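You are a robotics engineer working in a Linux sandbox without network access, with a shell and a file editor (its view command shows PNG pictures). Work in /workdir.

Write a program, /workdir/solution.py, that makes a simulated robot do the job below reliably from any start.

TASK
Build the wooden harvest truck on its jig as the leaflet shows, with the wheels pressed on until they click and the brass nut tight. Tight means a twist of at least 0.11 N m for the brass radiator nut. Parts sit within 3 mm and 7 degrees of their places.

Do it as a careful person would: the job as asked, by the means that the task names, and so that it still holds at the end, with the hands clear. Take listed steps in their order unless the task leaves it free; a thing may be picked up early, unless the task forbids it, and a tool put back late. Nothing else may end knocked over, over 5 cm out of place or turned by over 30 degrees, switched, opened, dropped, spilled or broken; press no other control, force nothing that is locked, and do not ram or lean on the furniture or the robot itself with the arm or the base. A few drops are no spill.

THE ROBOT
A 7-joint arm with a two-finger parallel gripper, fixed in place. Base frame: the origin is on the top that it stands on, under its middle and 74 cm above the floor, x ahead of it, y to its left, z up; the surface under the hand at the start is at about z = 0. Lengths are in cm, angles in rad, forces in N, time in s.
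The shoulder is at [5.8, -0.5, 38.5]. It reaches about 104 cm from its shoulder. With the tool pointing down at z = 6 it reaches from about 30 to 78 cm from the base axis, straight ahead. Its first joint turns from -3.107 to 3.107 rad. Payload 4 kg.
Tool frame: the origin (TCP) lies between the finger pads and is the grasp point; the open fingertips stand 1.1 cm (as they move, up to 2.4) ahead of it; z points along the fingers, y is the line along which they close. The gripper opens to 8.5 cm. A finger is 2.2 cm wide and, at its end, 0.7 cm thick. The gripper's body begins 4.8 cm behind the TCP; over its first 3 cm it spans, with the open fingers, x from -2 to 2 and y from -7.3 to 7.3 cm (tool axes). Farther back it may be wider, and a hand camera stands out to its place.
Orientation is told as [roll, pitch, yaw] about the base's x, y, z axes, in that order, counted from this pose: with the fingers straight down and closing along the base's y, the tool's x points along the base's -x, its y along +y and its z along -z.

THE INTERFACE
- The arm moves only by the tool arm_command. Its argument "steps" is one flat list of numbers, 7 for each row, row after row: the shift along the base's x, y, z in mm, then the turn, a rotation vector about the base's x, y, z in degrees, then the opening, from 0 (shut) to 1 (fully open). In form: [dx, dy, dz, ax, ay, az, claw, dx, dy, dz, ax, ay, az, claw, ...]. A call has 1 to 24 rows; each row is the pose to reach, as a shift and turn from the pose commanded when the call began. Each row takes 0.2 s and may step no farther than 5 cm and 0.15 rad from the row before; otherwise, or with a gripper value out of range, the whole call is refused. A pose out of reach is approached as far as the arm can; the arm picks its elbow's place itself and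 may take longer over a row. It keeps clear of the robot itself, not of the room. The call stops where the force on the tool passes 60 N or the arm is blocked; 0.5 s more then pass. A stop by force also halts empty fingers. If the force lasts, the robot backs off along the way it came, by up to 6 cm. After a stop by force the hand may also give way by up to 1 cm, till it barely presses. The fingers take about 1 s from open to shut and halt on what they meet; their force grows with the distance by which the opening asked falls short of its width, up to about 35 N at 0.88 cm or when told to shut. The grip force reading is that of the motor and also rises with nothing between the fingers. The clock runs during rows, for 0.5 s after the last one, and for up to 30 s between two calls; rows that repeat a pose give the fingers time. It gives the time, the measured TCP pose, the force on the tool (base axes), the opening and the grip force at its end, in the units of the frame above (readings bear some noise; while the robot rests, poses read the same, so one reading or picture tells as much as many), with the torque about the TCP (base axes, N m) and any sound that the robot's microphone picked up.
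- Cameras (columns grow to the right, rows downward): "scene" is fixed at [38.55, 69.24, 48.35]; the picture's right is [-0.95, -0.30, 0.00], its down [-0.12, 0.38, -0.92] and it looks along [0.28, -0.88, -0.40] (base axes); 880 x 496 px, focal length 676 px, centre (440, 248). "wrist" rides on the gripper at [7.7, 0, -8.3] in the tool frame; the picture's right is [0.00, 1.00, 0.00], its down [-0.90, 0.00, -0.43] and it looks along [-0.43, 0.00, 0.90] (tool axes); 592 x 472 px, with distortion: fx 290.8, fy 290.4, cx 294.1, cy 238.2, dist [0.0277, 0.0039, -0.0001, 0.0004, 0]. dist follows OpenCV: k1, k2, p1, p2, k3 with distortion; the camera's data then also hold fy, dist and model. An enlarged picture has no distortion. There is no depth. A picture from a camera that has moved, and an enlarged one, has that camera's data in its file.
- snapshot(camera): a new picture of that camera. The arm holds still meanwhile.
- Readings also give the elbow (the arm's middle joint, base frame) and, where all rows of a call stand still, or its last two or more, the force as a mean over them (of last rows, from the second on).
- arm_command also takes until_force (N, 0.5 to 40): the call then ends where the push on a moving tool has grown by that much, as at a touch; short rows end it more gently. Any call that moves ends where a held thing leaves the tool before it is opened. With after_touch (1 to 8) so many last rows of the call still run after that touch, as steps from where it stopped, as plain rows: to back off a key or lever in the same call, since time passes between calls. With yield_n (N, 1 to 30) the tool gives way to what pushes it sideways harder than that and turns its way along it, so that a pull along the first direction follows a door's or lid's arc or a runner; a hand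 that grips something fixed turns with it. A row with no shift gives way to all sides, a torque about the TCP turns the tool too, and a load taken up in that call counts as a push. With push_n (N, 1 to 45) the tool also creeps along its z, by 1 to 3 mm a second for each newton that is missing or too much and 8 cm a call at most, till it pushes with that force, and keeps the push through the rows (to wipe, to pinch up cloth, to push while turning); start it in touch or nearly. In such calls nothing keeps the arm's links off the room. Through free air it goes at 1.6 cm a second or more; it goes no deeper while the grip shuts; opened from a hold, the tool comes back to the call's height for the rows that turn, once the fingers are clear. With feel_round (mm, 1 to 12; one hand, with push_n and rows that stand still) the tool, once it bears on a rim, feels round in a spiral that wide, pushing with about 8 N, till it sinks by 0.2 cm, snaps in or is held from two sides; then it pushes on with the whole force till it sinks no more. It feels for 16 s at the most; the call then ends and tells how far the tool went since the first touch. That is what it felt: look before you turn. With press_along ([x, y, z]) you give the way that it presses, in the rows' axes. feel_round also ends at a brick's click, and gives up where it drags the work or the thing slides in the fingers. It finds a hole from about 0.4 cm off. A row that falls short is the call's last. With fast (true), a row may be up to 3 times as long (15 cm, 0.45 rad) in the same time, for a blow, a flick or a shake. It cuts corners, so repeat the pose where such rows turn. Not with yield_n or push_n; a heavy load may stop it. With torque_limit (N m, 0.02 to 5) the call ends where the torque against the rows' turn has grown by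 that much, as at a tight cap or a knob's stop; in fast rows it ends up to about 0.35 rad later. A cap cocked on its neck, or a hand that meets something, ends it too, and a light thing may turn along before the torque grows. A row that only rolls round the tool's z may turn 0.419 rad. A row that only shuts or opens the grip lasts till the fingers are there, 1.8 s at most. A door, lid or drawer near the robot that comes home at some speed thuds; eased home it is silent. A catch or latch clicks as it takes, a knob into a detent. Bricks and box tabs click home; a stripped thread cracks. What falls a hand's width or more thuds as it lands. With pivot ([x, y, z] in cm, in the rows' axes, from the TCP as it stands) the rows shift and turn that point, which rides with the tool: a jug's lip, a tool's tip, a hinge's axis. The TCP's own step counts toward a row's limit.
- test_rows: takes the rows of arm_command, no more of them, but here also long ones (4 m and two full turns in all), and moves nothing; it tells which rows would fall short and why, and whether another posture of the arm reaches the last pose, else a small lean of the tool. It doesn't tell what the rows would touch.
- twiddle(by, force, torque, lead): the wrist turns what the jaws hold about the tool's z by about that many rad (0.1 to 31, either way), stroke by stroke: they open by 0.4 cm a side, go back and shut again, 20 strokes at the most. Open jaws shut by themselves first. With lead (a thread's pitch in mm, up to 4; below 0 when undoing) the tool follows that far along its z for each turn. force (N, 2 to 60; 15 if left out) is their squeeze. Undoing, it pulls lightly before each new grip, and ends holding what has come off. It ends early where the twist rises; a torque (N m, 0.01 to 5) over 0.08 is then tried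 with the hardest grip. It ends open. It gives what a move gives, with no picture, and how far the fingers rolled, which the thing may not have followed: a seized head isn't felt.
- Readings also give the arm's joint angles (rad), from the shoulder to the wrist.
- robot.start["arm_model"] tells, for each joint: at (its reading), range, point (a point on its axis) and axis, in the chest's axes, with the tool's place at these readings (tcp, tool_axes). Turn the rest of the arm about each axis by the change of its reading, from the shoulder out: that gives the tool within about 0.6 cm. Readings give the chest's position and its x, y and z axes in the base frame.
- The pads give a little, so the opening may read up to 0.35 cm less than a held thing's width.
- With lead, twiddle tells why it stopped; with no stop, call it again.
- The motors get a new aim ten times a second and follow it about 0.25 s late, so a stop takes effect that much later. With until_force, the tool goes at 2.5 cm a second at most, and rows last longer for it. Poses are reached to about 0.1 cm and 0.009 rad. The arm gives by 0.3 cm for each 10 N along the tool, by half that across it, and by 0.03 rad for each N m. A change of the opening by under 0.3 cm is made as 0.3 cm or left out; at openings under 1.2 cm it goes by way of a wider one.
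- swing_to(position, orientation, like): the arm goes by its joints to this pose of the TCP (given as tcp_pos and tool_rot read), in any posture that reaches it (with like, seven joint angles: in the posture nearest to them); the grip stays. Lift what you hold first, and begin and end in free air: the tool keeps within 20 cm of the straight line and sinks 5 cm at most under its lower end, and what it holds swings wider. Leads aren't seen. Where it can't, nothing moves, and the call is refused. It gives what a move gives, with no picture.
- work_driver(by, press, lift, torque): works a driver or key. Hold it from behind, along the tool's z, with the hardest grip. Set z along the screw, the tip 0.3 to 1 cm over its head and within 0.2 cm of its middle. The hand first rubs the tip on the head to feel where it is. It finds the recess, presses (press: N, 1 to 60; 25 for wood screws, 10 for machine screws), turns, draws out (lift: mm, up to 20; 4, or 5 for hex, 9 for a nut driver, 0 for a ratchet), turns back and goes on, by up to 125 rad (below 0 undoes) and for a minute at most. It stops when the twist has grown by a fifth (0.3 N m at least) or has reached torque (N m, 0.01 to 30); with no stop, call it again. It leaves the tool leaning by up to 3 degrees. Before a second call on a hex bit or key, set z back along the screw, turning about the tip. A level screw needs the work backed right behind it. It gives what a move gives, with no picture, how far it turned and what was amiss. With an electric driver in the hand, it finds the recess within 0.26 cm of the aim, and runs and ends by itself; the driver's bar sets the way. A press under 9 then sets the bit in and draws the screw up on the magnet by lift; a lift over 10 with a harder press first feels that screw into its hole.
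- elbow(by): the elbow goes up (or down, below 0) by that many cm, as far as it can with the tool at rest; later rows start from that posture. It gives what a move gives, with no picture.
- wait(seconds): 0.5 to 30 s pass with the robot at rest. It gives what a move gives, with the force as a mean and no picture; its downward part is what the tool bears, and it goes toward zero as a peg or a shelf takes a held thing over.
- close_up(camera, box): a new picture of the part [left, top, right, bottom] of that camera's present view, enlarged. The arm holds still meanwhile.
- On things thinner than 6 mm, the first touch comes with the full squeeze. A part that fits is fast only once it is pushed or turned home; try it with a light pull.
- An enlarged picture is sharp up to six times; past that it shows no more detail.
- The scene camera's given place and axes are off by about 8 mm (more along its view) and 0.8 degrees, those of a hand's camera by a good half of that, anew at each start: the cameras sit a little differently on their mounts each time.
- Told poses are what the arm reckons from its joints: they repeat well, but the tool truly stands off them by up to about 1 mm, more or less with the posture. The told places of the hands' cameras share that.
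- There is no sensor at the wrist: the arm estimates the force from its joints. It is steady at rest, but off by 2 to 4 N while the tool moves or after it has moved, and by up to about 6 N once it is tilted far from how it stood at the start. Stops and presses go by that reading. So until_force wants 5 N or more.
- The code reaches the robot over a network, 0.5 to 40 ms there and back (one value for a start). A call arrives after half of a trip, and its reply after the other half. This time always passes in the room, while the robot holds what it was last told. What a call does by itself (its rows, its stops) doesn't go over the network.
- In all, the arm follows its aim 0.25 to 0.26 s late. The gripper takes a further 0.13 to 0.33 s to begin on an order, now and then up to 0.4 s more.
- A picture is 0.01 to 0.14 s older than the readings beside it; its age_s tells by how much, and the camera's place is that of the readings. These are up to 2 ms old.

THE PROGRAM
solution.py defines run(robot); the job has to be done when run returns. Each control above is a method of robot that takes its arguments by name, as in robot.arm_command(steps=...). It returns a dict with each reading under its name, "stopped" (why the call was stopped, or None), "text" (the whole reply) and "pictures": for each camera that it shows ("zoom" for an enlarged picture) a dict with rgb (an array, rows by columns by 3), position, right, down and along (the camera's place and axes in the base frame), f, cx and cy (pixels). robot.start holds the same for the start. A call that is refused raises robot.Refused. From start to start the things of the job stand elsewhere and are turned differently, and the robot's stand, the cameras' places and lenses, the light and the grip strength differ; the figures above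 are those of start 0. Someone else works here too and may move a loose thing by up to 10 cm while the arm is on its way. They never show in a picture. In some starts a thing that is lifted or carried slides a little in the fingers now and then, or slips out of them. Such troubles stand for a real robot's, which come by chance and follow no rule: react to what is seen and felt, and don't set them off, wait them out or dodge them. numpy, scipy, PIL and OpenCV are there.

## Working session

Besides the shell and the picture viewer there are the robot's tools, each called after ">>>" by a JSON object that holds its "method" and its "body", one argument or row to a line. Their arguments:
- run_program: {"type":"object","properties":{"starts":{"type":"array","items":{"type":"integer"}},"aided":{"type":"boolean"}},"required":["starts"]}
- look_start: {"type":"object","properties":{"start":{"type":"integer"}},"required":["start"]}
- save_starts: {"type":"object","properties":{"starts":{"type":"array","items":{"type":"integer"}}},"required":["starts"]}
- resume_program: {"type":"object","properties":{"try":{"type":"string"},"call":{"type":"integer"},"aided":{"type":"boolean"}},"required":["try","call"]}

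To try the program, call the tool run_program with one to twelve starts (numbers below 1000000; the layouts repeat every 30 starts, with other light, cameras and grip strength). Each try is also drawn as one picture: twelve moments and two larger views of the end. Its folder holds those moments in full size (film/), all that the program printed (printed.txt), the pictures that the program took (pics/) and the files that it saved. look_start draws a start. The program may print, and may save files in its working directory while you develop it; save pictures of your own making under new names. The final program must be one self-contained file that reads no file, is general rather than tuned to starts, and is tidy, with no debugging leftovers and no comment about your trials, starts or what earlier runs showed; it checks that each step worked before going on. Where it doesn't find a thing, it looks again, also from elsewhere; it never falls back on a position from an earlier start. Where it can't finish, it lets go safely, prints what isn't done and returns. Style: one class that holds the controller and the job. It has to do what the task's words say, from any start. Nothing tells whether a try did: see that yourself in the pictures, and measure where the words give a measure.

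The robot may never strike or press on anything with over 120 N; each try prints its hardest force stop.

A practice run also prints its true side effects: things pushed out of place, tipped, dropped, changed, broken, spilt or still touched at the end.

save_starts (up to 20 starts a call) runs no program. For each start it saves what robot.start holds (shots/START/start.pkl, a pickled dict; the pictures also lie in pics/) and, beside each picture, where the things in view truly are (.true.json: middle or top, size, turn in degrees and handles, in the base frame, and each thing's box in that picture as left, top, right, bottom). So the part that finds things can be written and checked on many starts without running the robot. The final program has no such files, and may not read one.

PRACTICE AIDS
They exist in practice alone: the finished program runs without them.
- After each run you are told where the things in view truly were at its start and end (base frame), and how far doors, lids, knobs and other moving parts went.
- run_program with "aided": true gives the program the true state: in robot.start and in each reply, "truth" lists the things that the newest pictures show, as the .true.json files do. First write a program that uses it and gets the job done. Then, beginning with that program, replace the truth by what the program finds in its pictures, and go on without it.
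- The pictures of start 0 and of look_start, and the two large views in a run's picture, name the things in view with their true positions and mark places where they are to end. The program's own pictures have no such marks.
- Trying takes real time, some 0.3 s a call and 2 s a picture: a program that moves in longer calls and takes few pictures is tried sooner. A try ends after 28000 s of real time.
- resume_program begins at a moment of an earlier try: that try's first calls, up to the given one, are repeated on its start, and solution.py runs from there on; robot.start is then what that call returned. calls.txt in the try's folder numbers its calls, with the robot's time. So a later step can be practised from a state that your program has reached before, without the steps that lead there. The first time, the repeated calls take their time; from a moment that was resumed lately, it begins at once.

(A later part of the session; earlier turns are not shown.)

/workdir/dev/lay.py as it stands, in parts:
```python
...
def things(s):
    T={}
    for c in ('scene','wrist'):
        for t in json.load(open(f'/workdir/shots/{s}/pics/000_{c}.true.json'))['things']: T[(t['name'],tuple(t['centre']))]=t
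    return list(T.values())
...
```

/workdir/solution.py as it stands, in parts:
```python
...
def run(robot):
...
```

View /tmp/m.png

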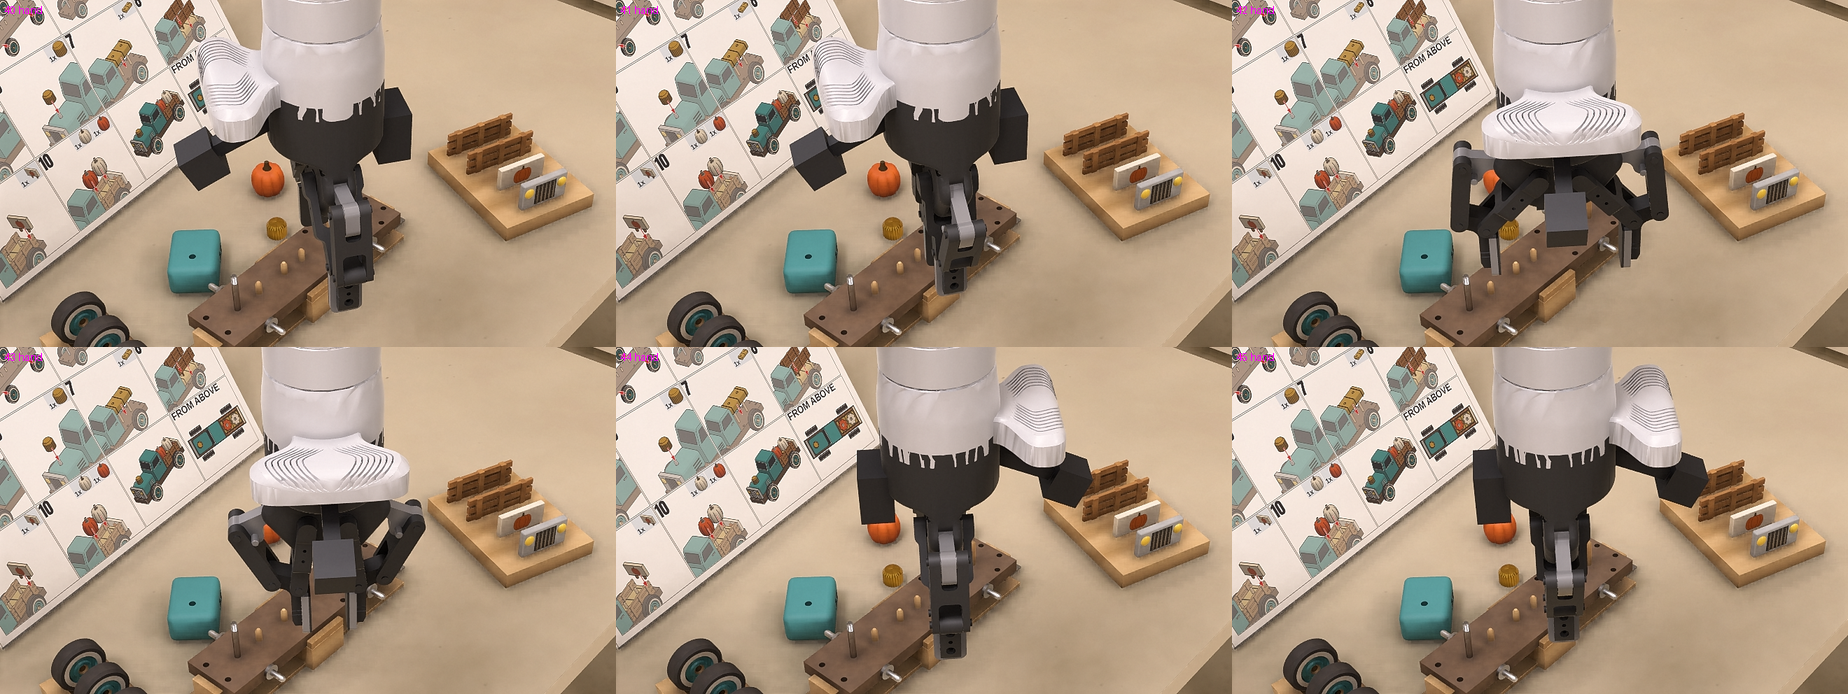

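```bash
cd /workdir && cat > dev/build.sh <<'E'
#!/bin/bash
# usage: build.sh [extra dev file appended instead of the plain run()]
cd /workdir
cat dev/src/*.py > dev/full.py
if [ -n "$1" ]; then cat dev/full.py "$@" > solution.py; else cp dev/full.py solution.py; fi
E
chmod +x dev/build.sh
cat > dev/src/10_head.py <<'E'
"""Builds the wooden harvest truck on its jig, in the order of the leaflet.

Lengths are in cm and poses are 4 x 4 matrices. Parts are located by fitting their outlines to
pictures of the hand camera, which is first calibrated on the holes in the chassis.
"""
from heapq import heappop, heappush
from itertools import product
from types import SimpleNamespace

import cv2
import numpy as np
from scipy.optimize import least_squares
from scipy.spatial.transform import Rotation

inv, norm, pi = np.linalg.inv, np.linalg.norm, np.pi


# Geometry.

def frame(at=(0, 0, 0), turn=(0, 0, 0)):
    """The pose with this origin and this rotation vector."""
    pose = np.eye(4)
    pose[:3, :3] = Rotation.from_rotvec(turn).as_matrix()
    pose[:3, 3] = at
    return pose


def about(axis, angle):
    """The turn about one of the axes, or a stack of them for an array of angles."""
    pose = np.tile(np.eye(4), np.shape(angle) + (1, 1))
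    a, b = (axis + 1) % 3, (axis + 2) % 3
    pose[..., a, a] = pose[..., b, b] = np.cos(angle)
    pose[..., b, a], pose[..., a, b] = np.sin(angle), -np.sin(angle)
    return pose


def shifted(pose, shift):
    """The pose moved by a shift along the outer axes."""
    pose = np.array(pose)
    pose[..., :3, 3] += shift
    return pose


def flat(x=0.0, y=0.0, z=0.0, yaw=0.0):
    """An upright pose."""
    return shifted(about(2, yaw), (x, y, z))


def apply(pose, points):
    """The points, given in the frame of a pose (or of each pose of a stack), in the outer frame."""
    origin = pose[..., None, :3, 3] if pose.ndim > 2 else pose[:3, 3]
    return np.asarray(points, float) @ np.swapaxes(pose[..., :3, :3], -1, -2) + origin


def turn_between(a, b):
    """The rotation vector, in the outer axes, that turns pose a into pose b."""
    return Rotation.from_matrix(b[:3, :3] @ a[:3, :3].T).as_rotvec()


def heading(pose):
    return np.arctan2(pose[1, 0], pose[0, 0])


def wrapped(angle):
    return (angle + pi) % (2 * pi) - pi


def rounded(corners, radius):
    """Points whose hull is that of the corners, grown by the radius."""
    around, up = np.meshgrid(np.arange(16) * pi / 8, np.linspace(-pi / 2, pi / 2, 9))
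    ball = np.stack([np.cos(around) * np.cos(up), np.sin(around) * np.cos(up), np.sin(up)], -1)
    points = np.asarray(corners, float)[:, None] + radius * ball.reshape(-1, 3)
    return np.unique(points.reshape(-1, 3).round(6), axis=0)


def block(low, high, radius=0.0):
    """Points of a box, with rounded edges if a radius is given."""
    corners = np.array(list(product(*zip(np.add(low, radius), np.subtract(high, radius)))))
    return rounded(corners, radius) if radius else corners


def turned(profile, at=(0, 0, 0), axis=2, count=40):
    """Points of a turned piece, from (radius, height) pairs along one of the axes."""
    angle = np.arange(count) * 2 * pi / count
    rings = [np.c_[r * np.cos(angle), r * np.sin(angle), np.full(count, h)] for r, h in profile]
    return np.roll(np.concatenate(rings), axis - 2, axis=1) + at


def placed(pose, boxes):
    """Boxes, given by their low and high corners in the frame of a pose, as obstacles."""
    return [(pose @ flat(*np.add(low, high) / 2), np.subtract(high, low) / 2) for low, high in boxes]


def clearance(centres, radii, obstacles):
    """The least gap between the obstacles and each set of balls in a stack, up to 5 cm."""
    gap = np.full(len(centres), 5.0)
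    low, high = centres.min(1), centres.max(1)
    for pose, half in obstacles:
        reach = np.abs(pose[:3, :3]) @ half + np.max(radii) + 5
        near = ((low < pose[:3, 3] + reach) & (high > pose[:3, 3] - reach)).all(1)
        out = np.abs((centres[near] - pose[:3, 3]) @ pose[:3, :3]) - half
        distance = norm(np.maximum(out, 0), axis=-1) + np.minimum(out.max(-1), 0)
        gap[near] = np.minimum(gap[near], (distance - radii).min(-1))
    return gap


# The robot.

UP = np.array([0.0, 0.0, 1.0])
TOOL_DOWN = np.diag([-1.0, 1.0, -1.0, 1.0])
FULL_OPENING = 8.5
SHOULDER = np.array([6.0, 0.0, 38.5])
UPPER_ARM, FOREARM, HAND = 42.08, 31.43, 30.95
SHOULDER_OFFSET, ELBOW_OFFSET = -1.17, 1.28
JOINT_LOW = np.array([-3.05, -2.2, -3.05, 0.2, -3.05, -2.04, -3.05])
JOINT_HIGH = np.array([3.05, 2.2, 3.05, 2.53, 3.05, 2.04, 3.05])
STAND = [((-10.5, -13.5, 6.5), (12.7, 21.5, 10.5)), ((-10, -10, 0), (10, 10, 7)),
         ((-9, 13.5, 10), (-1, 21.5, 90)), ((0, -6, 10), (12, 6, 33))]


def fingertip(width):
    """How far the fingertips stand ahead of the TCP at this opening."""
    return np.sqrt(5.75 ** 2 - (width / 2 - 0.55) ** 2) - 3.3


def hand_balls(width):
    """Balls (x, y, z, radius) that fill the hand at this opening, in the tool frame."""
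    tip, inner = fingertip(width), width / 2
    pad = [(x, inner + y, tip - z, 0.1) for x, y, z in product((-1, 0, 1), (0.1, 0.65), (0.1, 0.9, 1.8, 2.7, 3.65))]
    back = [(x, inner + 0.95, tip - z, 0.5) for x, z in product((-0.4, 0.4), (1.1, 2.0, 3.0))]
    swing = np.array([inner - 0.55, tip + 3.3])
    links = [(x, 1.32 + share * swing[0], -7.7 + share * swing[1], 0.65)
             for x, share in product((-1.35, 0, 1.35), (0.4, 0.7, 1.0))]
    outer = [(0, inner + 1.7, tip - 4.2, 1.1), (0, inner + 2, tip - 6.2, 1.3), (0, 5.3, -7.5, 2)]
    finger = np.array(pad + back + links + outer)
    palm = [(x, y, -6, 1.2) for x, y in product((-1, 1), (-1.2, 1.2))]
    body = [(0, 0, -10.5, 4.3), (0, 0, -15, 5.1), (0, 0, -20, 5.1), (0, 0, -25, 5.3), (0, 0, -HAND, 6.5),
            (-4.8, -1, -8.9, 2), (-4.8, 1, -8.9, 2), (-4.8, 0, -11.5, 2.4), (8.3, 0, -9.8, 2.9),
            (6.3, -3, -15.5, 3), (6.3, 0, -15.5, 3), (6.3, 3, -15.5, 3)]
    return np.concatenate([finger, finger * [1, -1, 1, 1], palm, body])


def arm_frames(joints):
    """The poses of the elbow and of the tool for a stack of joint angles."""
    q = np.moveaxis(joints, -1, 0)
    upper = flat(*SHOULDER) @ about(2, q[0]) @ about(1, q[1]) @ flat(y=SHOULDER_OFFSET) @ about(2, -q[2])
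    elbow = upper @ flat(0, ELBOW_OFFSET, UPPER_ARM) @ about(1, q[3])
    wrist = elbow @ flat(z=FOREARM) @ about(2, -q[4]) @ about(1, q[5]) @ about(2, -q[6])
    return elbow, wrist @ flat(z=HAND, yaw=pi)


def arm_joints(poses, swivel):
    """Joint angles for a stack of tool poses with the third joint given; NaN where out of reach."""
    x, y, z = np.moveaxis(poses[..., :3, 3] - HAND * poses[..., :3, 2] - SHOULDER, -1, 0)
    cos, sin = np.cos(swivel), np.sin(swivel)
    a, b = 2 * UPPER_ARM * FOREARM, -2 * SHOULDER_OFFSET * FOREARM * sin
    c = (x * x + y * y + z * z - UPPER_ARM ** 2 - FOREARM ** 2 - SHOULDER_OFFSET ** 2 - ELBOW_OFFSET ** 2
         - 2 * SHOULDER_OFFSET * ELBOW_OFFSET * cos)
    with np.errstate(invalid='ignore'):
        bend = np.arctan2(b, a) + np.arccos(c / np.hypot(a, b))
        ahead = cos * FOREARM * np.sin(bend) + sin * ELBOW_OFFSET
        aside = cos * ELBOW_OFFSET - sin * FOREARM * np.sin(bend) + SHOULDER_OFFSET
        out = np.sqrt(x * x + y * y - aside * aside)
    turn = np.arctan2(y, x) - np.arctan2(aside, out)
    lean = np.arctan2(out, z) - np.arctan2(ahead, UPPER_ARM + FOREARM * np.cos(bend))
    forearm = about(2, turn) @ about(1, lean) @ about(2, -swivel) @ about(1, bend)
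    wrist = np.swapaxes(forearm, -1, -2) @ poses @ about(2, pi)
    side = np.where(wrist[..., 0, 2] < -0.7 * np.abs(wrist[..., 1, 2]), -1, 1)
    return np.stack([turn, lean, np.broadcast_to(swivel, turn.shape), bend,
                     -np.arctan2(side * wrist[..., 1, 2], side * wrist[..., 0, 2]),
                     side * np.arccos(np.clip(wrist[..., 2, 2], -1, 1)),
                     -np.arctan2(side * wrist[..., 2, 1], -side * wrist[..., 2, 0])], -1)


def strain(joints):
    """How awkward each posture of a stack is; infinite where the arm cannot take it."""
    room = np.minimum(joints - JOINT_LOW, JOINT_HIGH - joints)
    cost = np.abs(joints[..., 2]) + 4 * (np.maximum(0.35 - room, 0) ** 2).sum(-1) / 0.35
    cost += 3 * np.maximum(0.3 - np.abs(joints[..., 5]), 0)
    return np.where((room > 0.04).all(-1), cost, np.inf)


SWIVELS = np.array([0, 0.3, -0.3, 0.6, -0.6, 1.0, -1.0])
E
python3 - <<'E'
exec(open('/workdir/dev/src/10_head.py').read())
import pickle
np.set_printoptions(precision=3,suppress=True,linewidth=160)
L=pickle.load(open('/workdir/runs/005_start9/log.pkl','rb'))
q=np.array([l['read']['joint angles'] for l in L]); E,T=arm_frames(q)
print(np.abs(T[:,:3,3]-[l['read']['tcp_pos'] for l in L]).max(0))
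q2=arm_joints(T,q[:,2]); print(np.abs(q2-q).max(1))
print(q[np.abs(q2-q).max(1)>0.01][:5],q2[np.abs(q2-q).max(1)>0.01][:5])
for r in (26,28,31,35,45,60,70,72):
    T=flat(6+r,0,3,pi)@TOOL_DOWN
    Q=arm_joints(T[None],SWIVELS); print(r,Q[0],strain(Q))
T=flat(56,0,3,0)@TOOL_DOWN
Q=arm_joints(T[None],SWIVELS); print(Q,strain(Q))
E
```

```text
[0.114 0.111 0.088]
[0. 0. 0. 0. 0. 0. 0. 0. 0. 0. 0. 0. 0. 0. 0. 0. 0. 0. 0. 0. 0. 0. 0. 0. 0. 0. 0. 0. 0. 0. 0. 0. 0. 0. 0. 0. 0. 0. 0. 0. 0. 0. 0. 0. 0. 0. 0. 0. 0. 0. 0. 0. 0.
 0. 0. 0. 0. 0. 0. 0. 0. 0. 0. 0. 0. 0.]
[] []
26 [-0.004  0.902  0.     2.465  0.    -0.225  0.004] [1.15  1.281 1.174 1.632 1.428 2.088 1.783]
28 [-0.004  0.889  0.     2.402  0.    -0.149  0.004] [1.016 0.968 0.872 1.246 1.087 1.69  1.452]
31 [-0.004  0.879  0.     2.307  0.    -0.045  0.004] [0.952 0.698 0.638 0.834 0.743 1.261 1.125]
35 [-0.003  0.881  0.     2.18  -0.     0.081  0.003] [0.657 0.463 0.455 0.603 0.6   1.006 1.   ]
45 [-0.002  0.938  0.     1.844 -0.     0.359  0.002] [0.  0.3 0.3 0.6 0.6 1.  1. ]
60 [-0.002  1.13   0.     1.239 -0.     0.773  0.002] [0.  0.3 0.3 0.6 0.6 1.  1. ]
70 [-0.002  1.375  0.     0.614 -0.     1.153  0.002] [0.  0.3 0.3 0.6 0.6 1.  1. ]
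72 [-0.002  1.467  0.     0.39  -0.     1.284  0.002] [0.291 0.561 0.621 0.834 0.948 1.206 1.374]
[[-0.002  0.988  0.     1.661 -0.     0.492 -3.139]
 [ 0.185  1.003  0.3    1.669 -0.5    0.546 -2.725]
 [-0.187  1.021 -0.3    1.653  0.507  0.546  2.726]
 [ 0.363  1.068  0.6    1.677 -0.887  0.692 -2.429]
 [-0.359  1.104 -0.6    1.645  0.907  0.695  2.426]
 [ 0.565  1.242  1.     1.685 -1.252  0.995 -2.214]
 [-0.545  1.299 -1.     1.638  1.291  1.004  2.211]] [  inf 0.307 0.308 0.6   0.6   1.    1.   ]
```

```bash
cd /workdir && python3 - <<'E'
s=open('dev/src/10_head.py').read()
a=s.index('def placed('); b=s.index('# The robot.')
s=s[:a]+'''def box(low, high):
    """A solid box, as its pose and half sizes."""
    return flat(*np.add(low, high) / 2), np.subtract(high, low) / 2


def drum(radius, half_length, at, axis=2):
    """A solid cylinder along y or z, as its pose, radius and half length."""
    return flat(*at) @ about(0, (2 - axis) * pi / 2), np.array([radius, half_length])


def placed(pose, solids):
    return [(pose @ place, half) for place, half in solids]


def clearance(centres, radii, solids):
    """The least gap between the solids and each set of balls in a stack, up to 3 cm."""
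    gap = np.full(len(centres), 3.0)
    low, high = (centres - radii[:, None]).min(1), (centres + radii[:, None]).max(1)
    for pose, half in solids:
        reach = np.abs(pose[:3, :3]) @ half[[0, -2, -1]] + 3
        near = ((low < pose[:3, 3] + reach) & (high > pose[:3, 3] - reach)).all(1)
        local = np.abs((centres[near] - pose[:3, 3]) @ pose[:3, :3])
        if len(half) == 2:
            local = np.stack([np.hypot(local[..., 0], local[..., 1]), local[..., 2]], -1)
        out = local - half
        distance = norm(np.maximum(out, 0), axis=-1) + np.minimum(out.max(-1), 0)
        gap[near] = np.minimum(gap[near], (distance - radii).min(-1))
    return gap


'''+s[b:]
s=s.replace('''STAND = [((-10.5, -13.5, 6.5), (12.7, 21.5, 10.5)), ((-10, -10, 0), (10, 10, 7)),
         ((-9, 13.5, 10), (-1, 21.5, 90)), ((0, -6, 10), (12, 6, 33))]
''','''SWIVELS = np.array([0, 0.3, -0.3, 0.6, -0.6, 1.0, -1.0])
STAND = [box((-10.5, -13.5, 6.5), (12.7, 21.5, 10.5)), drum(10, 3.5, (0, 0, 3.5)),
         drum(4, 40, (-5, 17.5, 50)), drum(6.5, 17, (6, 0, 27))]
''').replace('''

SWIVELS = np.array([0, 0.3, -0.3, 0.6, -0.6, 1.0, -1.0])
''','\n',1) if False else s
s=s.replace('''

SWIVELS = np.array([0, 0.3, -0.3, 0.6, -0.6, 1.0, -1.0])
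''','\n')
s=s.replace('''STAND = [((-10.5, -13.5, 6.5), (12.7, 21.5, 10.5)), ((-10, -10, 0), (10, 10, 7)),
         ((-9, 13.5, 10), (-1, 21.5, 90)), ((0, -6, 10), (12, 6, 33))]
''','''SWIVELS = np.array([0, 0.3, -0.3, 0.6, -0.6, 1.0, -1.0])
STAND = [box((-10.5, -13.5, 6.5), (12.7, 21.5, 10.5)), drum(10, 3.5, (0, 0, 3.5)),
         drum(4, 40, (-5, 17.5, 50)), drum(6.5, 17, (6, 0, 27))]
''')
open('dev/src/10_head.py','w').write(s)
E
cat > dev/src/20_parts.py <<'E'

# The work. The frame of the chassis lies in the middle of its deck, with x toward the tailgate.

DECK_HEIGHT = 4.2
HOLES = np.array([[x, side * y, 0] for x, y in ((-10.9, 1.4), (3.5, 2.45), (9.3, 2.45), (11.15, 1.2))
                  for side in (1, -1)])
PINS = [(-8.3, 4.2), (-5.5, 1.3), (-2.1, 1.3), (0.3, 1.3), (4.4, 2.9), (8.4, 2.9)]
AXLES = [(x, side) for side in (1, -1) for x in (-7.3, 6.9)]
CHASSIS = ([box((-11.7, -3, -4.2), (11.7, 3, 0)), box((-2.2, -3.9, -4.2), (2.2, 3.9, -0.3)),
            box((-12.7, -1.6, -4.2), (12.7, 1.6, -0.3)), box((-15, -1.6, -4.2), (15, 1.6, -3.4))]
           + [drum(0.3, height / 2, (x, 0, height / 2)) for x, height in PINS]
           + [drum(0.3, 0.9, (x, 3.9 * side, -0.7), axis=1) for x, side in AXLES])
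WHEEL_RACK = [box((-3.2, -8.2, 0), (3.2, 8.2, 1.3))]
PANEL_RACK = [box((-5.6, -7.5, 0), (5.6, 7.5, 1.8))]
LEAFLET = [box((-22, -10.7, 0), (22, 10.7, 2)),
           (flat(0, -2.9, 13.3) @ about(0, -0.47), np.array([22, 1.5, 16]))]
ROOM = [box((-200, -200, -10), (200, 200, -DECK_HEIGHT)), box((-200, 44, -10), (200, 60, 200))]

TILTS = np.radians(np.arange(-64, 65, 8))
ONCE, TWICE, ROUND = about(2, [0]), about(2, [0, pi]), about(2, np.arange(24) * pi / 12)


def grips(width, low, lead, spots=(0,), yaws=(0,), cost=0.0):
    """Tool poses, in the frame of a part, whose fingertips reach down to the height low.

    The fingers close along y, turned by each of the yaws; they bear on the spots across that line,
    about lead behind their tips, and are tilted about it in every way.
    """
    poses, costs = [], []
    for yaw, spot, tilt in product(yaws, spots, TILTS):
        tip = flat(spot - lead * np.sin(tilt), 0, low + 1.1 * abs(np.sin(tilt)))
        poses.append(about(2, yaw) @ tip @ about(1, tilt) @ TOOL_DOWN @ flat(z=-fingertip(width)))
        costs.append(cost + 0.3 * abs(spot) + abs(tilt))
    return SimpleNamespace(width=width, poses=np.array(poses), costs=np.array(costs))


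def kind(name, solids, symmetries, entry, holds):
    """A kind of part; entry leads from its place on the truck to where it is just clear of it."""
    return SimpleNamespace(name=name, solids=solids, symmetries=symmetries, entry=np.array(entry, float), grips=holds)


BOTH, ACROSS = (0, pi), (pi / 2, -pi / 2)
WHEEL = kind('wheel', [drum(2.5, 0.55, (0, 0, 0), axis=1), drum(2.25, 0.8, (0, 0, 0), axis=1)],
             np.concatenate([turn @ about(1, np.arange(36) * pi / 18) for turn in TWICE]), (0, 1.5, 0),
             [grips(5.0, -0.9, 0.9, (0.4, -0.4), ACROSS[:1])])
CAB = kind('cab', [box((-2.8, -2.9, 0), (2.8, 2.9, 4.2)), box((-2.4, -2.9, 4.2), (2.8, 2.9, 6.6))], ONCE, (0, 0, 1.3),
           [grips(5.8, 3.5, 1.2, (0, 1.2, -1.2), BOTH), grips(5.6, 1.2, 1.0, (1.6, -1.6), ACROSS, cost=1)])
GRILLE = kind('grille', [box((-2.8, -0.4, 0), (2.8, 0.4, 3.2))], ONCE, (0, 0, 1.1),
              [grips(0.8, 1.4, 0.8, (0, 1.5, -1.5), BOTH), grips(5.6, 1.2, 0.9, (0,), ACROSS, cost=1)])
HOOD = kind('hood', [box((-3.2, -2.4, 0), (3.2, 2.4, 3.4))], ONCE, (0, 0, 4.2),
            [grips(4.8, 1.7, 0.5, (0, 1.3, -1.3), BOTH), grips(4.8, 0.8, 0.9, (0, 1.3, -1.3), BOTH, cost=-0.1),
             grips(6.4, 0.8, 0.9, (0,), ACROSS, cost=0.5)])
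NUT = kind('nut', [drum(1.04, 0.85, (0, 0, 0.85))], ROUND, (0, 0, 0.8), [grips(2.08, 0.3, 0.3)])
BALE = kind('bale', [box((-4, -1.9, 0), (4, 1.9, 1.6))], TWICE, (0, 0, 2.9),
            [grips(3.8, 0.4, 0.4, (0, 2.3, -2.3)), grips(8.0, 0.4, 0.4, (0,), ACROSS[:1], cost=2)])
SIDE = kind('side', [box((-4.2, -0.35, 0), (4.2, 0.35, 2.8))], TWICE, (0, 0, 1.1),
            [grips(0.7, 1.95, 0.4, (0, 2.9, -2.9))])
TAILGATE = kind('tailgate', [box((-2.8, -0.35, 0), (2.8, 0.35, 2.6))], TWICE, (0, 0, 1.1),
                [grips(0.7, 1.75, 0.4, (0, 1.5, -1.5)), grips(5.6, 1.0, 0.8, (0,), ACROSS[:1], cost=1)])
ORANGE, WHITE = (kind(name, [drum(1.75, 1.52, (0, 0, 1.52)), drum(0.4, 0.45, (0, 0, 3.45))], ROUND, (0, 0, 1.3),
                      [grips(3.55, 1.33, 0.3), grips(3.55, 0.6, 0.9, cost=-0.1)])
                 for name in ('orange pumpkin', 'white pumpkin'))

# The leaflet's steps: each part, and its place in the frame of the chassis.
STEPS = [(WHEEL, flat(x, 4.1 * side, -0.7, 0 if side > 0 else pi)) for x, side in AXLES] + [
    (CAB, flat(-0.9)), (GRILLE, flat(-10.9, yaw=pi / 2)), (HOOD, flat(-7.1)), (NUT, flat(-8.3, 0, 3.4)),
    (BALE, flat(6.4)), (SIDE, flat(6.4, 2.45)), (SIDE, flat(6.4, -2.45)), (TAILGATE, flat(11.15, yaw=pi / 2)),
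    (ORANGE, flat(4.4, 0, 1.6)), (WHITE, flat(8.4, 0, 1.6))]

E
cat > dev/src/30_arm.py <<'E'

class Setback(Exception):
    """A step did not work out as planned."""


class TruckBuilder:
    """Controls the robot and does the job."""

    def __init__(self, robot):
        self.robot = robot
        self.now = robot.start
        self.claw = 1.0
        self.chassis = None
        self.fixtures = list(STAND)
        self.parts = []
        self.held = None
        self.in_hand = None

    # Moving the arm.

    def call(self, control, **arguments):
        self.now = getattr(self.robot, control)(**arguments)
        return self.now

    def tool(self):
        pose = flat(*self.now['tcp_pos'])
        pose[:3, :3] = Rotation.from_euler('xyz', self.now['tool_rot']).as_matrix()
        return pose @ TOOL_DOWN

    def shift(self, by, turn=(0, 0, 0), step=2.0, **options):
        """Moves the tool along a straight line, by rows of at most this step."""
        by, turn = np.asarray(by, float), np.asarray(turn, float)
        count = int(np.clip(np.ceil(max(norm(by) / step, norm(turn) / 0.1)), 1, 24))
        rows = [[*10 * by * share, *np.degrees(turn) * share, self.claw] for share in np.arange(1, count + 1) / count]
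        return self.call('arm_command', steps=np.ravel(rows).tolist(), **options)

    def move(self, pose, **options):
        here = self.tool()
        return self.shift(pose[:3, 3] - here[:3, 3], turn_between(here, pose), **options)

    def settle(self, pose):
        """Brings the tool to a pose in free air as exactly as it goes."""
        for _ in range(4):
            here = self.tool()
            if norm(pose[:3, 3] - here[:3, 3]) < 0.025 and norm(turn_between(here, pose)) < 0.004:
                return
            if self.move(pose)['stopped']:
                raise Setback(self.now['stopped'])
        if norm(pose[:3, 3] - self.tool()[:3, 3]) > 0.15:
            raise Setback('the arm does not reach its pose')

    def open(self, width):
        self.claw = float(np.clip(width / FULL_OPENING, 0, 1))
        return self.shift((0, 0, 0))

    def obstacles(self, but=None):
        return self.fixtures + [solid for part in self.parts if part is not but and part is not self.held
                                for solid in placed(part.pose, part.kind.solids)]

    def load(self):
        """Balls that fill the hand and what it holds, in the tool frame."""
        balls = hand_balls(min(self.now['opening'], FULL_OPENING))
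        for pose, half in placed(self.in_hand, self.held.kind.solids) if self.held else []:
            grid = np.array(list(product((-1, 0, 1), repeat=3))) * half[[0, -2, -1]]
            balls = np.r_[balls, np.c_[apply(pose, grid), np.zeros(len(grid))]]
        return balls

    def room(self, joints):
        """The gap between the room and the arm with its load, for each posture of a stack."""
        elbow, tool = arm_frames(joints)
        balls = self.load()
        centres = np.concatenate([apply(tool, balls[:, :3]), apply(elbow, np.outer([0, 10, 20], UP))], 1)
        return clearance(centres, np.r_[balls[:, 3], 6, 5.5, 5.5], self.obstacles())

    def posture(self, pose):
        """The easiest joint angles for a pose."""
        options = arm_joints(pose[None], SWIVELS)
        cost = strain(options) + 0.05 * np.abs(options - self.now['joint angles']).sum(1)
        cost[np.isfinite(cost)] += 5 * np.maximum(1 - self.room(options[np.isfinite(cost)]), 0)
        if np.isinf(cost.min()):
            raise Setback('a pose is out of reach')
        return options[cost.argmin()]

    def way_is_clear(self, start, end):
        """Whether the joints can go straight from one posture to another."""
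        ends = arm_frames(np.array([start, end]))[1][:, :3, 3]
        count = int(norm(ends[1] - ends[0]) / 1.5 + np.abs(end - start).max() / 0.1) + 3
        joints = np.linspace(start, end, count)
        path = arm_frames(joints)[1][:, :3, 3]
        if norm(path - np.linspace(*ends, count), axis=1).max() > 14 or path[:, 2].min() < ends[:, 2].min() - 3:
            return False
        gap = self.room(joints)
        leeway = [gap[k] - 0.15 + 0.2 * norm(path - path[k], axis=1) for k in (0, -1)]
        return (gap >= np.minimum(2.0, np.minimum(*leeway))).all()

    def route(self, start, end):
        """The shortest clear chain of postures from start to end, by way of raised ones."""
        stops = []
        for joints in (start, end):
            pose = arm_frames(joints)[1]
            raised = [shifted(pose, way * far) for way in (UP, -pose[:3, 2]) for far in (4, 9, 18, 30)]
            stops += list(arm_joints(np.array(raised), joints[2]))
        for share, height in product((0.25, 0.5, 0.75), (10, 18, 36)):
            between = arm_frames(start + share * (end - start))[1]
            between[2, 3] = height
            stops.append(arm_joints(between, 0.0))
            if self.chassis is not None:
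                between[:2, 3] = (between[:2, 3] + self.chassis[:2, 3]) / 2
                stops.append(arm_joints(between, 0.0))
        stops = np.array(stops)[np.isfinite(strain(np.array(stops)))]
        stops = np.r_[[start, end], stops[self.room(stops) >= 2.0]]
        places = arm_frames(stops)[1][:, :3, 3]
        queue, reached = [(0.0, [0])], set()
        while queue:
            length, chain = heappop(queue)
            last = chain[-1]
            if last in reached or (last and not self.way_is_clear(stops[chain[-2]], stops[last])):
                continue
            if last == 1:
                return stops[chain[1:]]
            reached.add(last)
            legs = 10 + norm(places - places[last], axis=1) + 6 * np.abs(stops - stops[last]).max(1)
            for stop in set(range(len(stops))) - reached:
                heappush(queue, (length + legs[stop], chain + [stop]))
        raise Setback('there is no clear way')

    def swing(self, pose, joints):
        angles = Rotation.from_matrix((pose @ TOOL_DOWN)[:3, :3]).as_euler('xyz')
        try:
            self.call('swing_to', position=pose[:3, 3].tolist(), orientation=angles.tolist(), like=joints.tolist())
        except self.robot.Refused as refusal:
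            raise Setback(str(refusal))
        if self.now['stopped']:
            raise Setback(self.now['stopped'])

    def travel(self, pose):
        """Takes the tool to a pose in free air, round everything that is known."""
        for joints in self.route(np.array(self.now['joint angles']), self.posture(pose)):
            self.swing(arm_frames(joints)[1], joints)

    def above(self, pose):
        """The lowest pose over this one at which the hand and its load are in free air."""
        poses = np.array([shifted(pose, UP * height) for height in np.arange(1.5, 12, 0.75)])
        poses = poses[np.isfinite(strain(arm_joints(poses[:, None], SWIVELS)).min(1))]
        if not len(poses):
            raise Setback('a pose is out of reach')
        balls = self.load()
        gap = clearance(apply(poses, balls[:, :3]), balls[:, 3], self.obstacles())
        return poses[np.minimum(gap, 2.3).argmax()]

E
cat > dev/src/50_plan.py <<'E'
    # Choosing grips.

    def rate(self, part, pose, hold, taking, wanted=True):
        """For each grip of a set, the cost and the tool pose to take the part from a pose or to leave it there."""
        tools = (pose @ part.kind.symmetries)[:, None] @ hold.poses
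        cost = 1.5 * np.arccos(np.clip(-tools[..., 2, 2], -1, 1)) + np.abs(tools[..., 2, 1])
        cost[(tools[..., 2, 2] > -0.4) | (np.abs(tools[..., 2, 1]) > 0.7) | ~np.asarray(wanted)] = np.inf
        live = np.isfinite(cost)
        grip = tools[live]
        entry = pose[:3, :3] @ part.kind.entry if not taking and pose[2, 3] > self.table + 3 else np.zeros(3)
        carried = [grip, shifted(grip, 1.4 * entry), shifted(grip, 1.4 * entry + 3 * UP)]
        empty = [grip @ flat(z=-back) for back in (0, 2, 4, 7)]
        extra = sum(strain(arm_joints(poses[:, None], SWIVELS)) for poses in (grip, carried[-1], empty[-1])).min(1) / 3
        others = self.obstacles(but=part)
        own = placed(pose, part.kind.solids)
        spare = 1.6 if taking else 0.55
        for stack, width, solids in ((carried, hold.width, others), (empty, hold.width + spare, others + own)):
            balls = hand_balls(min(width, FULL_OPENING))
            for poses in stack:
                good = np.isfinite(extra)
                gap = clearance(apply(poses[good], balls[:, :3]), balls[:, 3], solids)
                extra[good] += np.where(gap > 0.1, 0.5 * np.maximum(0.3 - gap, 0), np.inf)
        cost[live] += extra
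        best, index = cost.argmin(0), np.arange(cost.shape[1])
        return cost[best, index], tools[best, index]

    def transfer(self, part, goal, upright=False):
        """The best single grip that takes a part from where it is to a goal, or None."""
        plans = []
        for hold in part.kind.grips:
            wanted = -hold.poses[:, 2, 2] > (0.999 if upright else 0)
            leave_cost, leave = self.rate(part, goal, hold, False, wanted)
            take_cost, take = self.rate(part, part.pose, hold, True, np.isfinite(leave_cost))
            cost = hold.costs + take_cost + leave_cost
            k = cost.argmin()
            if np.isfinite(cost[k]):
                plans.append(SimpleNamespace(cost=cost[k], width=hold.width, grip=hold.poses[k], take=take[k], leave=leave[k]))
        return min(plans, key=lambda plan: plan.cost, default=None)

E
cat > dev/plan_test.py <<'E'
import sys,time,pickle; sys.path.insert(0,'/workdir/dev')
exec(open('/workdir/dev/full.py').read())
from lay import things,short
exec(open('/workdir/dev/truthworld.py').read())
np.set_printoptions(precision=2,suppress=True,linewidth=160)
for s in eval(sys.argv[1]):
    T=things(s)
    if not any('chassis' in t['name'] for t in T): continue
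    R=SimpleNamespace(start=pickle.load(open(f'/workdir/shots/{s}/start.pkl','rb')))
    b=TruckBuilder(R); world_from_truth(b,T); out=[]; t0=time.time()
    for kd,pl in STEPS:
        c=[p for p in b.parts if p.kind is kd and not p.done]
        if not c: out.append(kd.name+':missing'); continue
        p=c[0]; g=b.chassis@pl; plan=b.transfer(p,g,kd is NUT)
        if plan is None:
            lv=min(b.rate(p,g,h,False)[0].min() for h in kd.grips); tk=min(b.rate(p,p.pose,h,True)[0].min() for h in kd.grips)
            out.append(f'{kd.name}:NONE(take {tk:.1f} leave {lv:.1f})')
        else: out.append(f"{kd.name[:4]}:{plan.cost:.1f}/{np.degrees(np.arccos(-plan.take[2,2])):.0f}/{np.degrees(np.arccos(min(1,-plan.leave[2,2]))):.0f}")
        p.pose=g; p.done=True
    print(s,f'{time.time()-t0:.1f}s',' '.join(out))
E
cat > dev/truthworld.py <<'E'
def kind_of(name):
    if 'holder' in name: return None
    for k in (WHEEL,CAB,GRILLE,HOOD,NUT,BALE,SIDE,TAILGATE): 
        if name.endswith(k.name): return k
    if name.startswith('orange'): return ORANGE
    if name.startswith('white'): return WHITE
def truth_pose(t):
    k=kind_of(t['name']); x,y,z=t['centre']; a=np.radians(t['yaw'])
    if k is WHEEL: return flat(x,y,z,a)
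    z=t['foot_top_z'][0]
    if k in (GRILLE,TAILGATE): return flat(x,y,z+1.1,a+pi/2)
    if k is SIDE: return flat(x,y,z+1.1,a)
    return flat(x,y,z,a)
def world_from_truth(b,T):
    b.table=0.0; b.fixtures=list(STAND); b.parts=[]
    for t in T:
        P=flat(*t['centre'][:2],0,np.radians(t['yaw'])); k=kind_of(t['name'])
        if 'chassis' in t['name']: b.chassis=P@flat(z=4.2); b.fixtures+=placed(b.chassis,CHASSIS+ROOM)
        elif 'leaflet' in t['name']: b.fixtures+=placed(P,LEAFLET)
        elif 'holder' in t['name']: b.fixtures+=placed(P,WHEEL_RACK if 'wheel' in t['name'] else PANEL_RACK)
        elif k: b.parts.append(SimpleNamespace(kind=k,pose=truth_pose(t),done=False,name=t['name']))
E
dev/build.sh && python3 dev/plan_test.py "range(20)"
```

```text
0 3.1s whee:0.1/0/0 whee:0.1/0/0 whee:0.1/0/0 whee:0.1/0/0 cab:2.8/40/40 gril:0.0/0/0 hood:1.2/16/16 nut:0.0/0/0 bale:2.4/24/24 side:0.1/0/0 side:0.2/0/0 tail:0.2/0/0 oran:0.1/0/0 whit:1.6/16/16
2 3.0s whee:0.1/0/0 whee:0.1/0/0 whee:0.1/0/0 whee:0.6/10/0 cab:0.6/0/0 gril:2.2/24/24 hood:NONE(take 1.0 leave 0.1) nut:NONE(take 0.4 leave 0.0) bale:0.8/0/0 side:1.3/8/8 side:0.8/0/0 tail:1.9/16/16 oran:0.1/0/0 whit:2.5/32/32
3 2.9s whee:0.1/0/0 whee:0.1/0/0 whee:0.1/0/0 whee:0.1/0/0 cab:2.1/24/24 gril:1.5/16/16 hood:0.6/8/8 nut:0.3/0/0 bale:0.8/0/0 side:0.7/8/8 side:0.3/0/0 tail:1.2/8/8 oran:1.0/8/8 whit:2.5/32/32
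4 2.5s whee:0.1/0/0 whee:0.1/0/0 whee:0.2/0/0 whee:0.6/10/0 cab:2.4/32/32 gril:1.2/16/16 hood:1.8/24/24 nut:NONE(take 0.4 leave 0.0) bale:0.8/0/0 side:0.7/8/8 side:0.6/8/8 tail:1.1/8/8 oran:1.9/24/24 whit:1.9/24/24
5 3.4s whee:1.0/20/0 whee:0.6/10/0 whee:0.6/10/0 whee:0.6/10/0 cab:0.6/8/8 gril:0.0/0/0 hood:0.1/0/0 nut:NONE(take 0.5 leave 0.0) bale:0.8/0/0 side:0.2/0/0 side:0.4/0/0 tail:0.2/0/0 oran:0.7/8/8 whit:1.1/8/8
6 3.0s whee:1.5/8/21 whee:0.7/10/0 whee:1.0/10/0 whee:1.0/20/0 cab:3.3/40/40 gril:0.2/0/0 hood:1.0/0/0 nut:0.0/0/0 bale:1.0/0/0 side:0.1/0/0 side:0.1/0/0 tail:0.2/0/0 oran:0.1/0/0 whit:2.3/32/32
7 2.4s whee:0.1/0/0 whee:0.2/0/0 whee:0.2/0/0 whee:0.3/0/0 cab:0.2/0/0 gril:2.4/32/32 hood:0.1/0/0 nut:0.2/0/0 bale:NONE(take 0.4 leave 0.1) side:1.7/24/24 side:1.7/24/24 tail:2.3/24/24 oran:0.7/8/8 whit:0.1/0/0
8 2.8s whee:1.0/0/20 whee:0.1/0/0 whee:0.1/0/0 whee:0.3/0/0 cab:0.4/0/0 grille:NONE(take 1.1 leave 0.0) hood:0.1/0/0 nut:0.0/0/0 bale:0.8/0/0 side:NONE(take 1.4 leave 0.0) side:1.9/24/24 tailgate:NONE(take 0.9 leave 0.2) oran:0.1/0/0 whit:0.1/0/0
9 3.1s whee:1.7/8/21 whee:0.6/10/0 whee:0.6/10/0 whee:0.7/10/0 cab:0.8/0/0 gril:0.7/8/8 hood:0.1/0/0 nut:0.0/0/0 bale:0.8/0/0 side:0.6/8/8 side:0.6/8/8 tail:0.7/8/8 oran:0.1/0/0 whit:0.1/0/0
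10 2.8s whee:1.0/10/0 whee:0.6/10/0 whee:0.1/0/0 whee:0.1/0/0 cab:NONE(take inf leave 0.0) gril:0.0/0/0 hood:NONE(take 0.2 leave 0.1) nut:0.0/0/0 bale:0.8/0/0 side:0.1/0/0 side:0.1/0/0 tail:0.2/0/0 oran:0.1/0/0 whit:0.7/8/8
12 2.8s whee:0.6/10/0 whee:0.6/10/0 whee:0.7/10/0 whee:0.9/10/0 cab:1.4/16/16 gril:1.2/16/16 hood:0.5/0/0 nut:0.0/0/0 bale:0.9/0/0 side:1.0/8/8 side:0.7/8/8 tail:1.2/16/16 orange pumpkin:NONE(take 1.2 leave 0.1) whit:0.1/0/0
13 2.6s whee:0.6/10/0 whee:0.1/0/0 whee:0.1/0/0 whee:0.1/0/0 cab:2.7/16/16 gril:0.0/0/0 hood:0.1/0/0 nut:NONE(take 0.8 leave 0.0) bale:0.8/0/0 side:0.1/0/0 side:0.1/0/0 tail:0.2/0/0 oran:0.6/0/0 whit:1.3/16/16
14 2.3s whee:0.1/0/0 whee:0.3/0/0 whee:0.1/0/0 whee:0.4/0/0 cab:0.7/8/8 gril:2.0/24/24 hood:2.9/32/32 nut:0.2/0/0 bale:0.8/0/0 side:1.5/16/16 side:1.2/16/16 tail:1.9/24/24 oran:0.1/0/0 whit:2.2/24/24
17 3.3s whee:0.1/0/0 whee:0.1/0/0 whee:0.1/0/0 whee:0.1/0/0 cab:2.3/32/32 gril:0.0/0/0 hood:NONE(take 0.8 leave 0.1) nut:NONE(take 0.2 leave 0.0) bale:0.8/0/0 side:0.3/0/0 side:0.7/0/0 tail:0.2/0/0 oran:0.5/0/0 whit:1.2/8/8
19 2.9s whee:1.0/20/0 whee:1.0/20/0 whee:1.0/20/0 whee:0.9/10/0 cab:0.5/0/0 gril:0.4/0/0 hood:0.2/0/0 nut:0.2/0/0 bale:0.8/0/0 side:0.4/0/0 side:0.5/0/0 tail:0.5/0/0 oran:0.1/0/0 whit:1.8/24/24
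```

```bash
cd /workdir && cat > dev/phys1.py <<'E'
import time, pickle
exec(open('/workdir/dev/truthworld.py').read())
np.set_printoptions(precision=2,suppress=True,linewidth=160)
class Dev(TruckBuilder):
    def call(self, control, **a):
        t=self.now['time']; r=super().call(control,**a)
        extra=[l for l in r['text'].split('\n') if l.split(':')[0] not in ('time','tcp_pos','tool_rot','wrist_force','torque','opening','grip_force','joint angles','elbow','chest position','chest axes','mean force','truth')]
        if control=='swing_to': print('   swing %.1fs'%(r['time']-t),'dq',np.abs(np.array(r['joint angles'])-a['like']).max().round(3),'dp',(np.array(r['tcp_pos'])-a['position']),extra)
        elif extra: print('   !',control,extra)
        return r
    def truth(self):
        T={}
        for c in ('scene','wrist'):
            for t in self.robot.snapshot(camera=c)['truth']: T[(t['name'],tuple(t['centre']))]=t
        return list(T.values())
    def near(self,part,pose):
        c=[t for t in self.truth() if kind_of(t['name']) is part.kind]
        return min(c,key=lambda t:norm(np.array(t['centre'][:2])-pose[:2,3]),default=None)
    def job(self):
        T={(t['name'],tuple(t['centre'])):t for t in self.robot.start['truth']}
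        world_from_truth(self,list(T.values()))
        self.shift((0,0,8),step=4)
        for kd,pl in STEPS:
            g=self.chassis@pl
            c=[(self.transfer(p,g,kd is NUT),p) for p in self.parts if p.kind is kd and not p.done]
            c=[x for x in c if x[0]]
            if not c: print('no plan',kd.name); continue
            plan,p=min(c,key=lambda x:x[0].cost)
            print('==',kd.name,'t',self.now['time'],'cost %.2f'%plan.cost)
            self.claw=min(1,(plan.width+1.6)/8.5); self.open(plan.width+1.6)
            self.travel(plan.take@flat(z=-7))
            t=self.near(p,p.pose)
            if t and norm(truth_pose(t)[:2,3]-p.pose[:2,3])>0.15:
                print('MOVED',t); p.pose=truth_pose(t); plan=self.transfer(p,g,kd is NUT); self.travel(plan.take@flat(z=-7))
            self.move(plan.take@flat(z=-2)); self.settle(plan.take)
            self.open(0); print(' grip',self.now['opening'],self.now['grip_force'],self.now['wrist_force'])
            self.held=p; self.in_hand=inv(plan.grip)
            self.move(self.above(plan.take),step=1); print(' lifted',self.now['opening'],self.now['wrist_force'])
            entry=g[:3,:3]@kd.entry; L=norm(entry); d=-entry/L
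            pre=shifted(plan.leave,-d*(L+0.4))
            self.travel(self.above(pre)); self.settle(pre)
            f0=np.array(self.now['wrist_force']); self.robot.close_up(camera='wrist',box=[100,130,490,441])
            self.shift(d*0.2); f0=np.array(self.now['wrist_force'])
            n=int((L+0.2)/0.3)+8
            for k in range(n):
                e=(plan.leave[:3,3]-self.tool()[:3,3])@d
                self.shift(d*(0.3 if e>0.4 or kd is WHEEL else 0.15))
                f=np.array(self.now['wrist_force'])-f0; e=self.chassis[:3,:3].T@(self.tool()[:3,3]-plan.leave[:3,3])
                print('   e',e,'f',self.chassis[:3,:3].T@f,self.now['opening'])
                if -f@d>(45 if kd is WHEEL else 8 if kd is NUT else 25) or self.now['stopped'] or (plan.leave[:3,3]-self.tool()[:3,3])@d<-0.25 or (-f@d>14 and (plan.leave[:3,3]-self.tool()[:3,3])@d<0.1): break
            self.shift(-d*max(0,-f@d)*(0.015 if kd is WHEEL else 0.03))
            print('   relaxed',np.array(self.now['wrist_force'])-f0)
            if kd is NUT:
                for k in range(3):
                    r=self.call('twiddle',by=25,force=25,torque=0.15,lead=1.0); print(' nut',self.tool()[2,3]-plan.leave[2,3],r['time'],r['stopped'],r['opening'])
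                    if r['stopped']: break
            self.open(plan.width+0.55); self.held=None; p.pose=g; p.done=True
            self.move(self.tool()@flat(z=-7))
            t=self.near(p,g)
            if t: print(' end',self.chassis[:3,:3].T@(truth_pose(t)[:3,3]-g[:3,3]),t['yaw'],t['tilt'],t['centre'])
def run(robot):
    Dev(robot).job()
E
dev/build.sh dev/phys1.py
```

```text
(no output)
```

>>> {"method": "run_program", "body": {
  "starts": [9],
  "aided": true
}}

```text
start 9: the program crashed; ended at 286 s after 263 calls; force stops 1, the hardest at 81 N; side effects: ht hood is still touched; ht radiator cap is still touched; picture: runs/006_start9/film.png
truly, at the start (base frame, cm): teal truck hood middle [42.7, 17.0, 1.7], turned 87.0 degrees; teal truck cab middle [32.8, -13.0, 3.3], turned 56.0 degrees; slatted truck side middle [75.4, 29.8, 2.7], turned 25.0 degrees; slatted truck side middle [73.8, 33.3, 2.7], turned 25.0 degrees; cream truck tailgate middle [77.0, 26.3, 2.6], turned 115.0 degrees; silver truck grille middle [78.5, 22.9, 2.9], turned 115.0 degrees; little hay bale middle [56.3, -5.5, 0.8], turned 85.0 degrees; orange wooden pumpkin middle [50.1, 29.5, 2.0], turned -118.0 degrees; white wooden pumpkin middle [58.0, 28.4, 2.0], turned 20.0 degrees; wooden truck wheel middle [39.8, -1.1, 3.3], turned 37.0 degrees; wooden truck wheel middle [37.4, 2.1, 3.3], turned 37.0 degrees; wooden truck wheel middle [35.0, 5.4, 3.3], turned 37.0 degrees; wooden truck wheel middle [32.6, 8.6, 3.3], turned 37.0 degrees; brass radiator nut middle [50.9, 22.3, 0.9], turned -95.0 degrees; truck leaflet middle [29.6, 36.8, 13.3], turned 52.0 degrees; wooden truck chassis middle [53.0, 13.4, 5.6], turned 45.0 degrees
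truly, at the end (base frame, cm): teal truck hood middle [48.1, 8.6, 10.1], turned 47.0 degrees; teal truck cab middle [52.0, 12.9, 7.9], turned 48.0 degrees; slatted truck side middle [75.4, 29.8, 2.7], turned 25.0 degrees; slatted truck side middle [73.8, 33.3, 2.7], turned 25.0 degrees; cream truck tailgate middle [77.0, 26.3, 2.6], turned 115.0 degrees; silver truck grille middle [41.1, 1.3, 1.7], turned -154.0 degrees; little hay bale middle [56.3, -5.5, 0.8], turned 85.0 degrees; orange wooden pumpkin middle [50.1, 29.5, 2.0], turned -118.0 degrees; white wooden pumpkin middle [58.0, 28.4, 2.0], turned 20.0 degrees; wooden truck wheel middle [43.3, 11.8, 0.8], turned 100.0 degrees; wooden truck wheel middle [54.9, 21.1, 3.6], turned 48.0 degrees; wooden truck wheel middle [51.0, 5.1, 4.4], turned 47.0 degrees; wooden truck wheel middle [60.8, 15.4, 4.7], turned 47.0 degrees; brass radiator nut middle [47.4, 7.8, 12.9], turned -12.0 degrees; wooden truck chassis middle [52.8, 13.4, 6.1], turned 46.0 degrees; wheel holder middle [36.1, 3.7, 0.7], turned 37.0 degrees
urn about the tool's z of: [1.571, -6.283]"]
   e [ 0.32 -0.08  1.47] f [-2.47  3.32 24.  ] 4.8
   ! arm_command ["joints allow a turn about the tool's z of: [1.571, -6.283]"]
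   e [ 0.33 -0.08  1.46] f [-3.61  4.03 29.1 ] 4.8
   ! arm_command ["joints allow a turn about the tool's z of: [1.571, -6.283]"]
   relaxed [-0.9  1.2 11.8]
   ! arm_command ["joints allow a turn about the tool's z of: [1.571, -6.283]"]
   ! arm_command ["joints allow a turn about the tool's z of: [1.571, -6.283]"]
 end [ 0.45 -0.14  2.8 ] 45.0 23 [48.4, 8.6, 9.9]
== nut t 245.7 cost 0.01
   ! arm_command ["joints allow a turn about the tool's z of: [1.571, -6.283]"]
   swing 10.8s dq 0.031 dp [ 0.02  0.   -0.07] []
   swing 3.9s dq 0.01 dp [-0.04 -0.06 -0.01] []
   ! arm_command ["joints allow a turn about the tool's z of: [6.109, -1.92]"]
   ! arm_command ["joints allow a turn about the tool's z of: [6.109, -1.92]"]
   ! arm_command ["joints allow a turn about the tool's z of: [6.109, -1.92]"]
   ! arm_command ["joints allow a turn about the tool's z of: [6.109, -1.92]"]
   ! arm_command ["joints allow a turn about the tool's z of: [6.109, -1.92]"]
   ! arm_command ["joints allow a turn about the tool's z of: [6.109, -1.92]"]
 grip 2.08 27.3 [0.8, 1.2, 1.1]
   ! arm_command ["joints allow a turn about the tool's z of: [6.109, -1.92]"]
 lifted 2.08 [-1.1, 1.6, 0.2]
   swing 4.2s dq 0.037 dp [-0.04 -0.    0.02] []
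   swing 7.4s dq 0.015 dp [ 0.02  0.03 -0.02] []
   swing 4.0s dq 0.02 dp [0.33 0.22 0.84] []
   ! arm_command ["joints allow a turn about the tool's z of: [1.571, -6.283]", 'stops so far: 1, the hardest at 81 N', 'stopped in row 2: the force on the tool passed its limit at 81 N (the readings are from after the stop); the commanded pose is now the measured one']
Traceback (most recent call last):
  File "solution.py", line 514, in run
    Dev(robot).job()
    ~~~~~~~~~~~~~~^^
  File "solution.py", line 493, in job
    self.travel(self.above(pre)); self.settle(pre)
                                  ~~~~~~~~~~~^^^^^
  File "solution.py", line 311, in settle
    raise Setback(self.now['stopped'])
<run_path>.Setback: stopped in row 2: the force on the tool passed its limit at 81 N (the readings are from after the stop); the commanded pose is now the measured one
```

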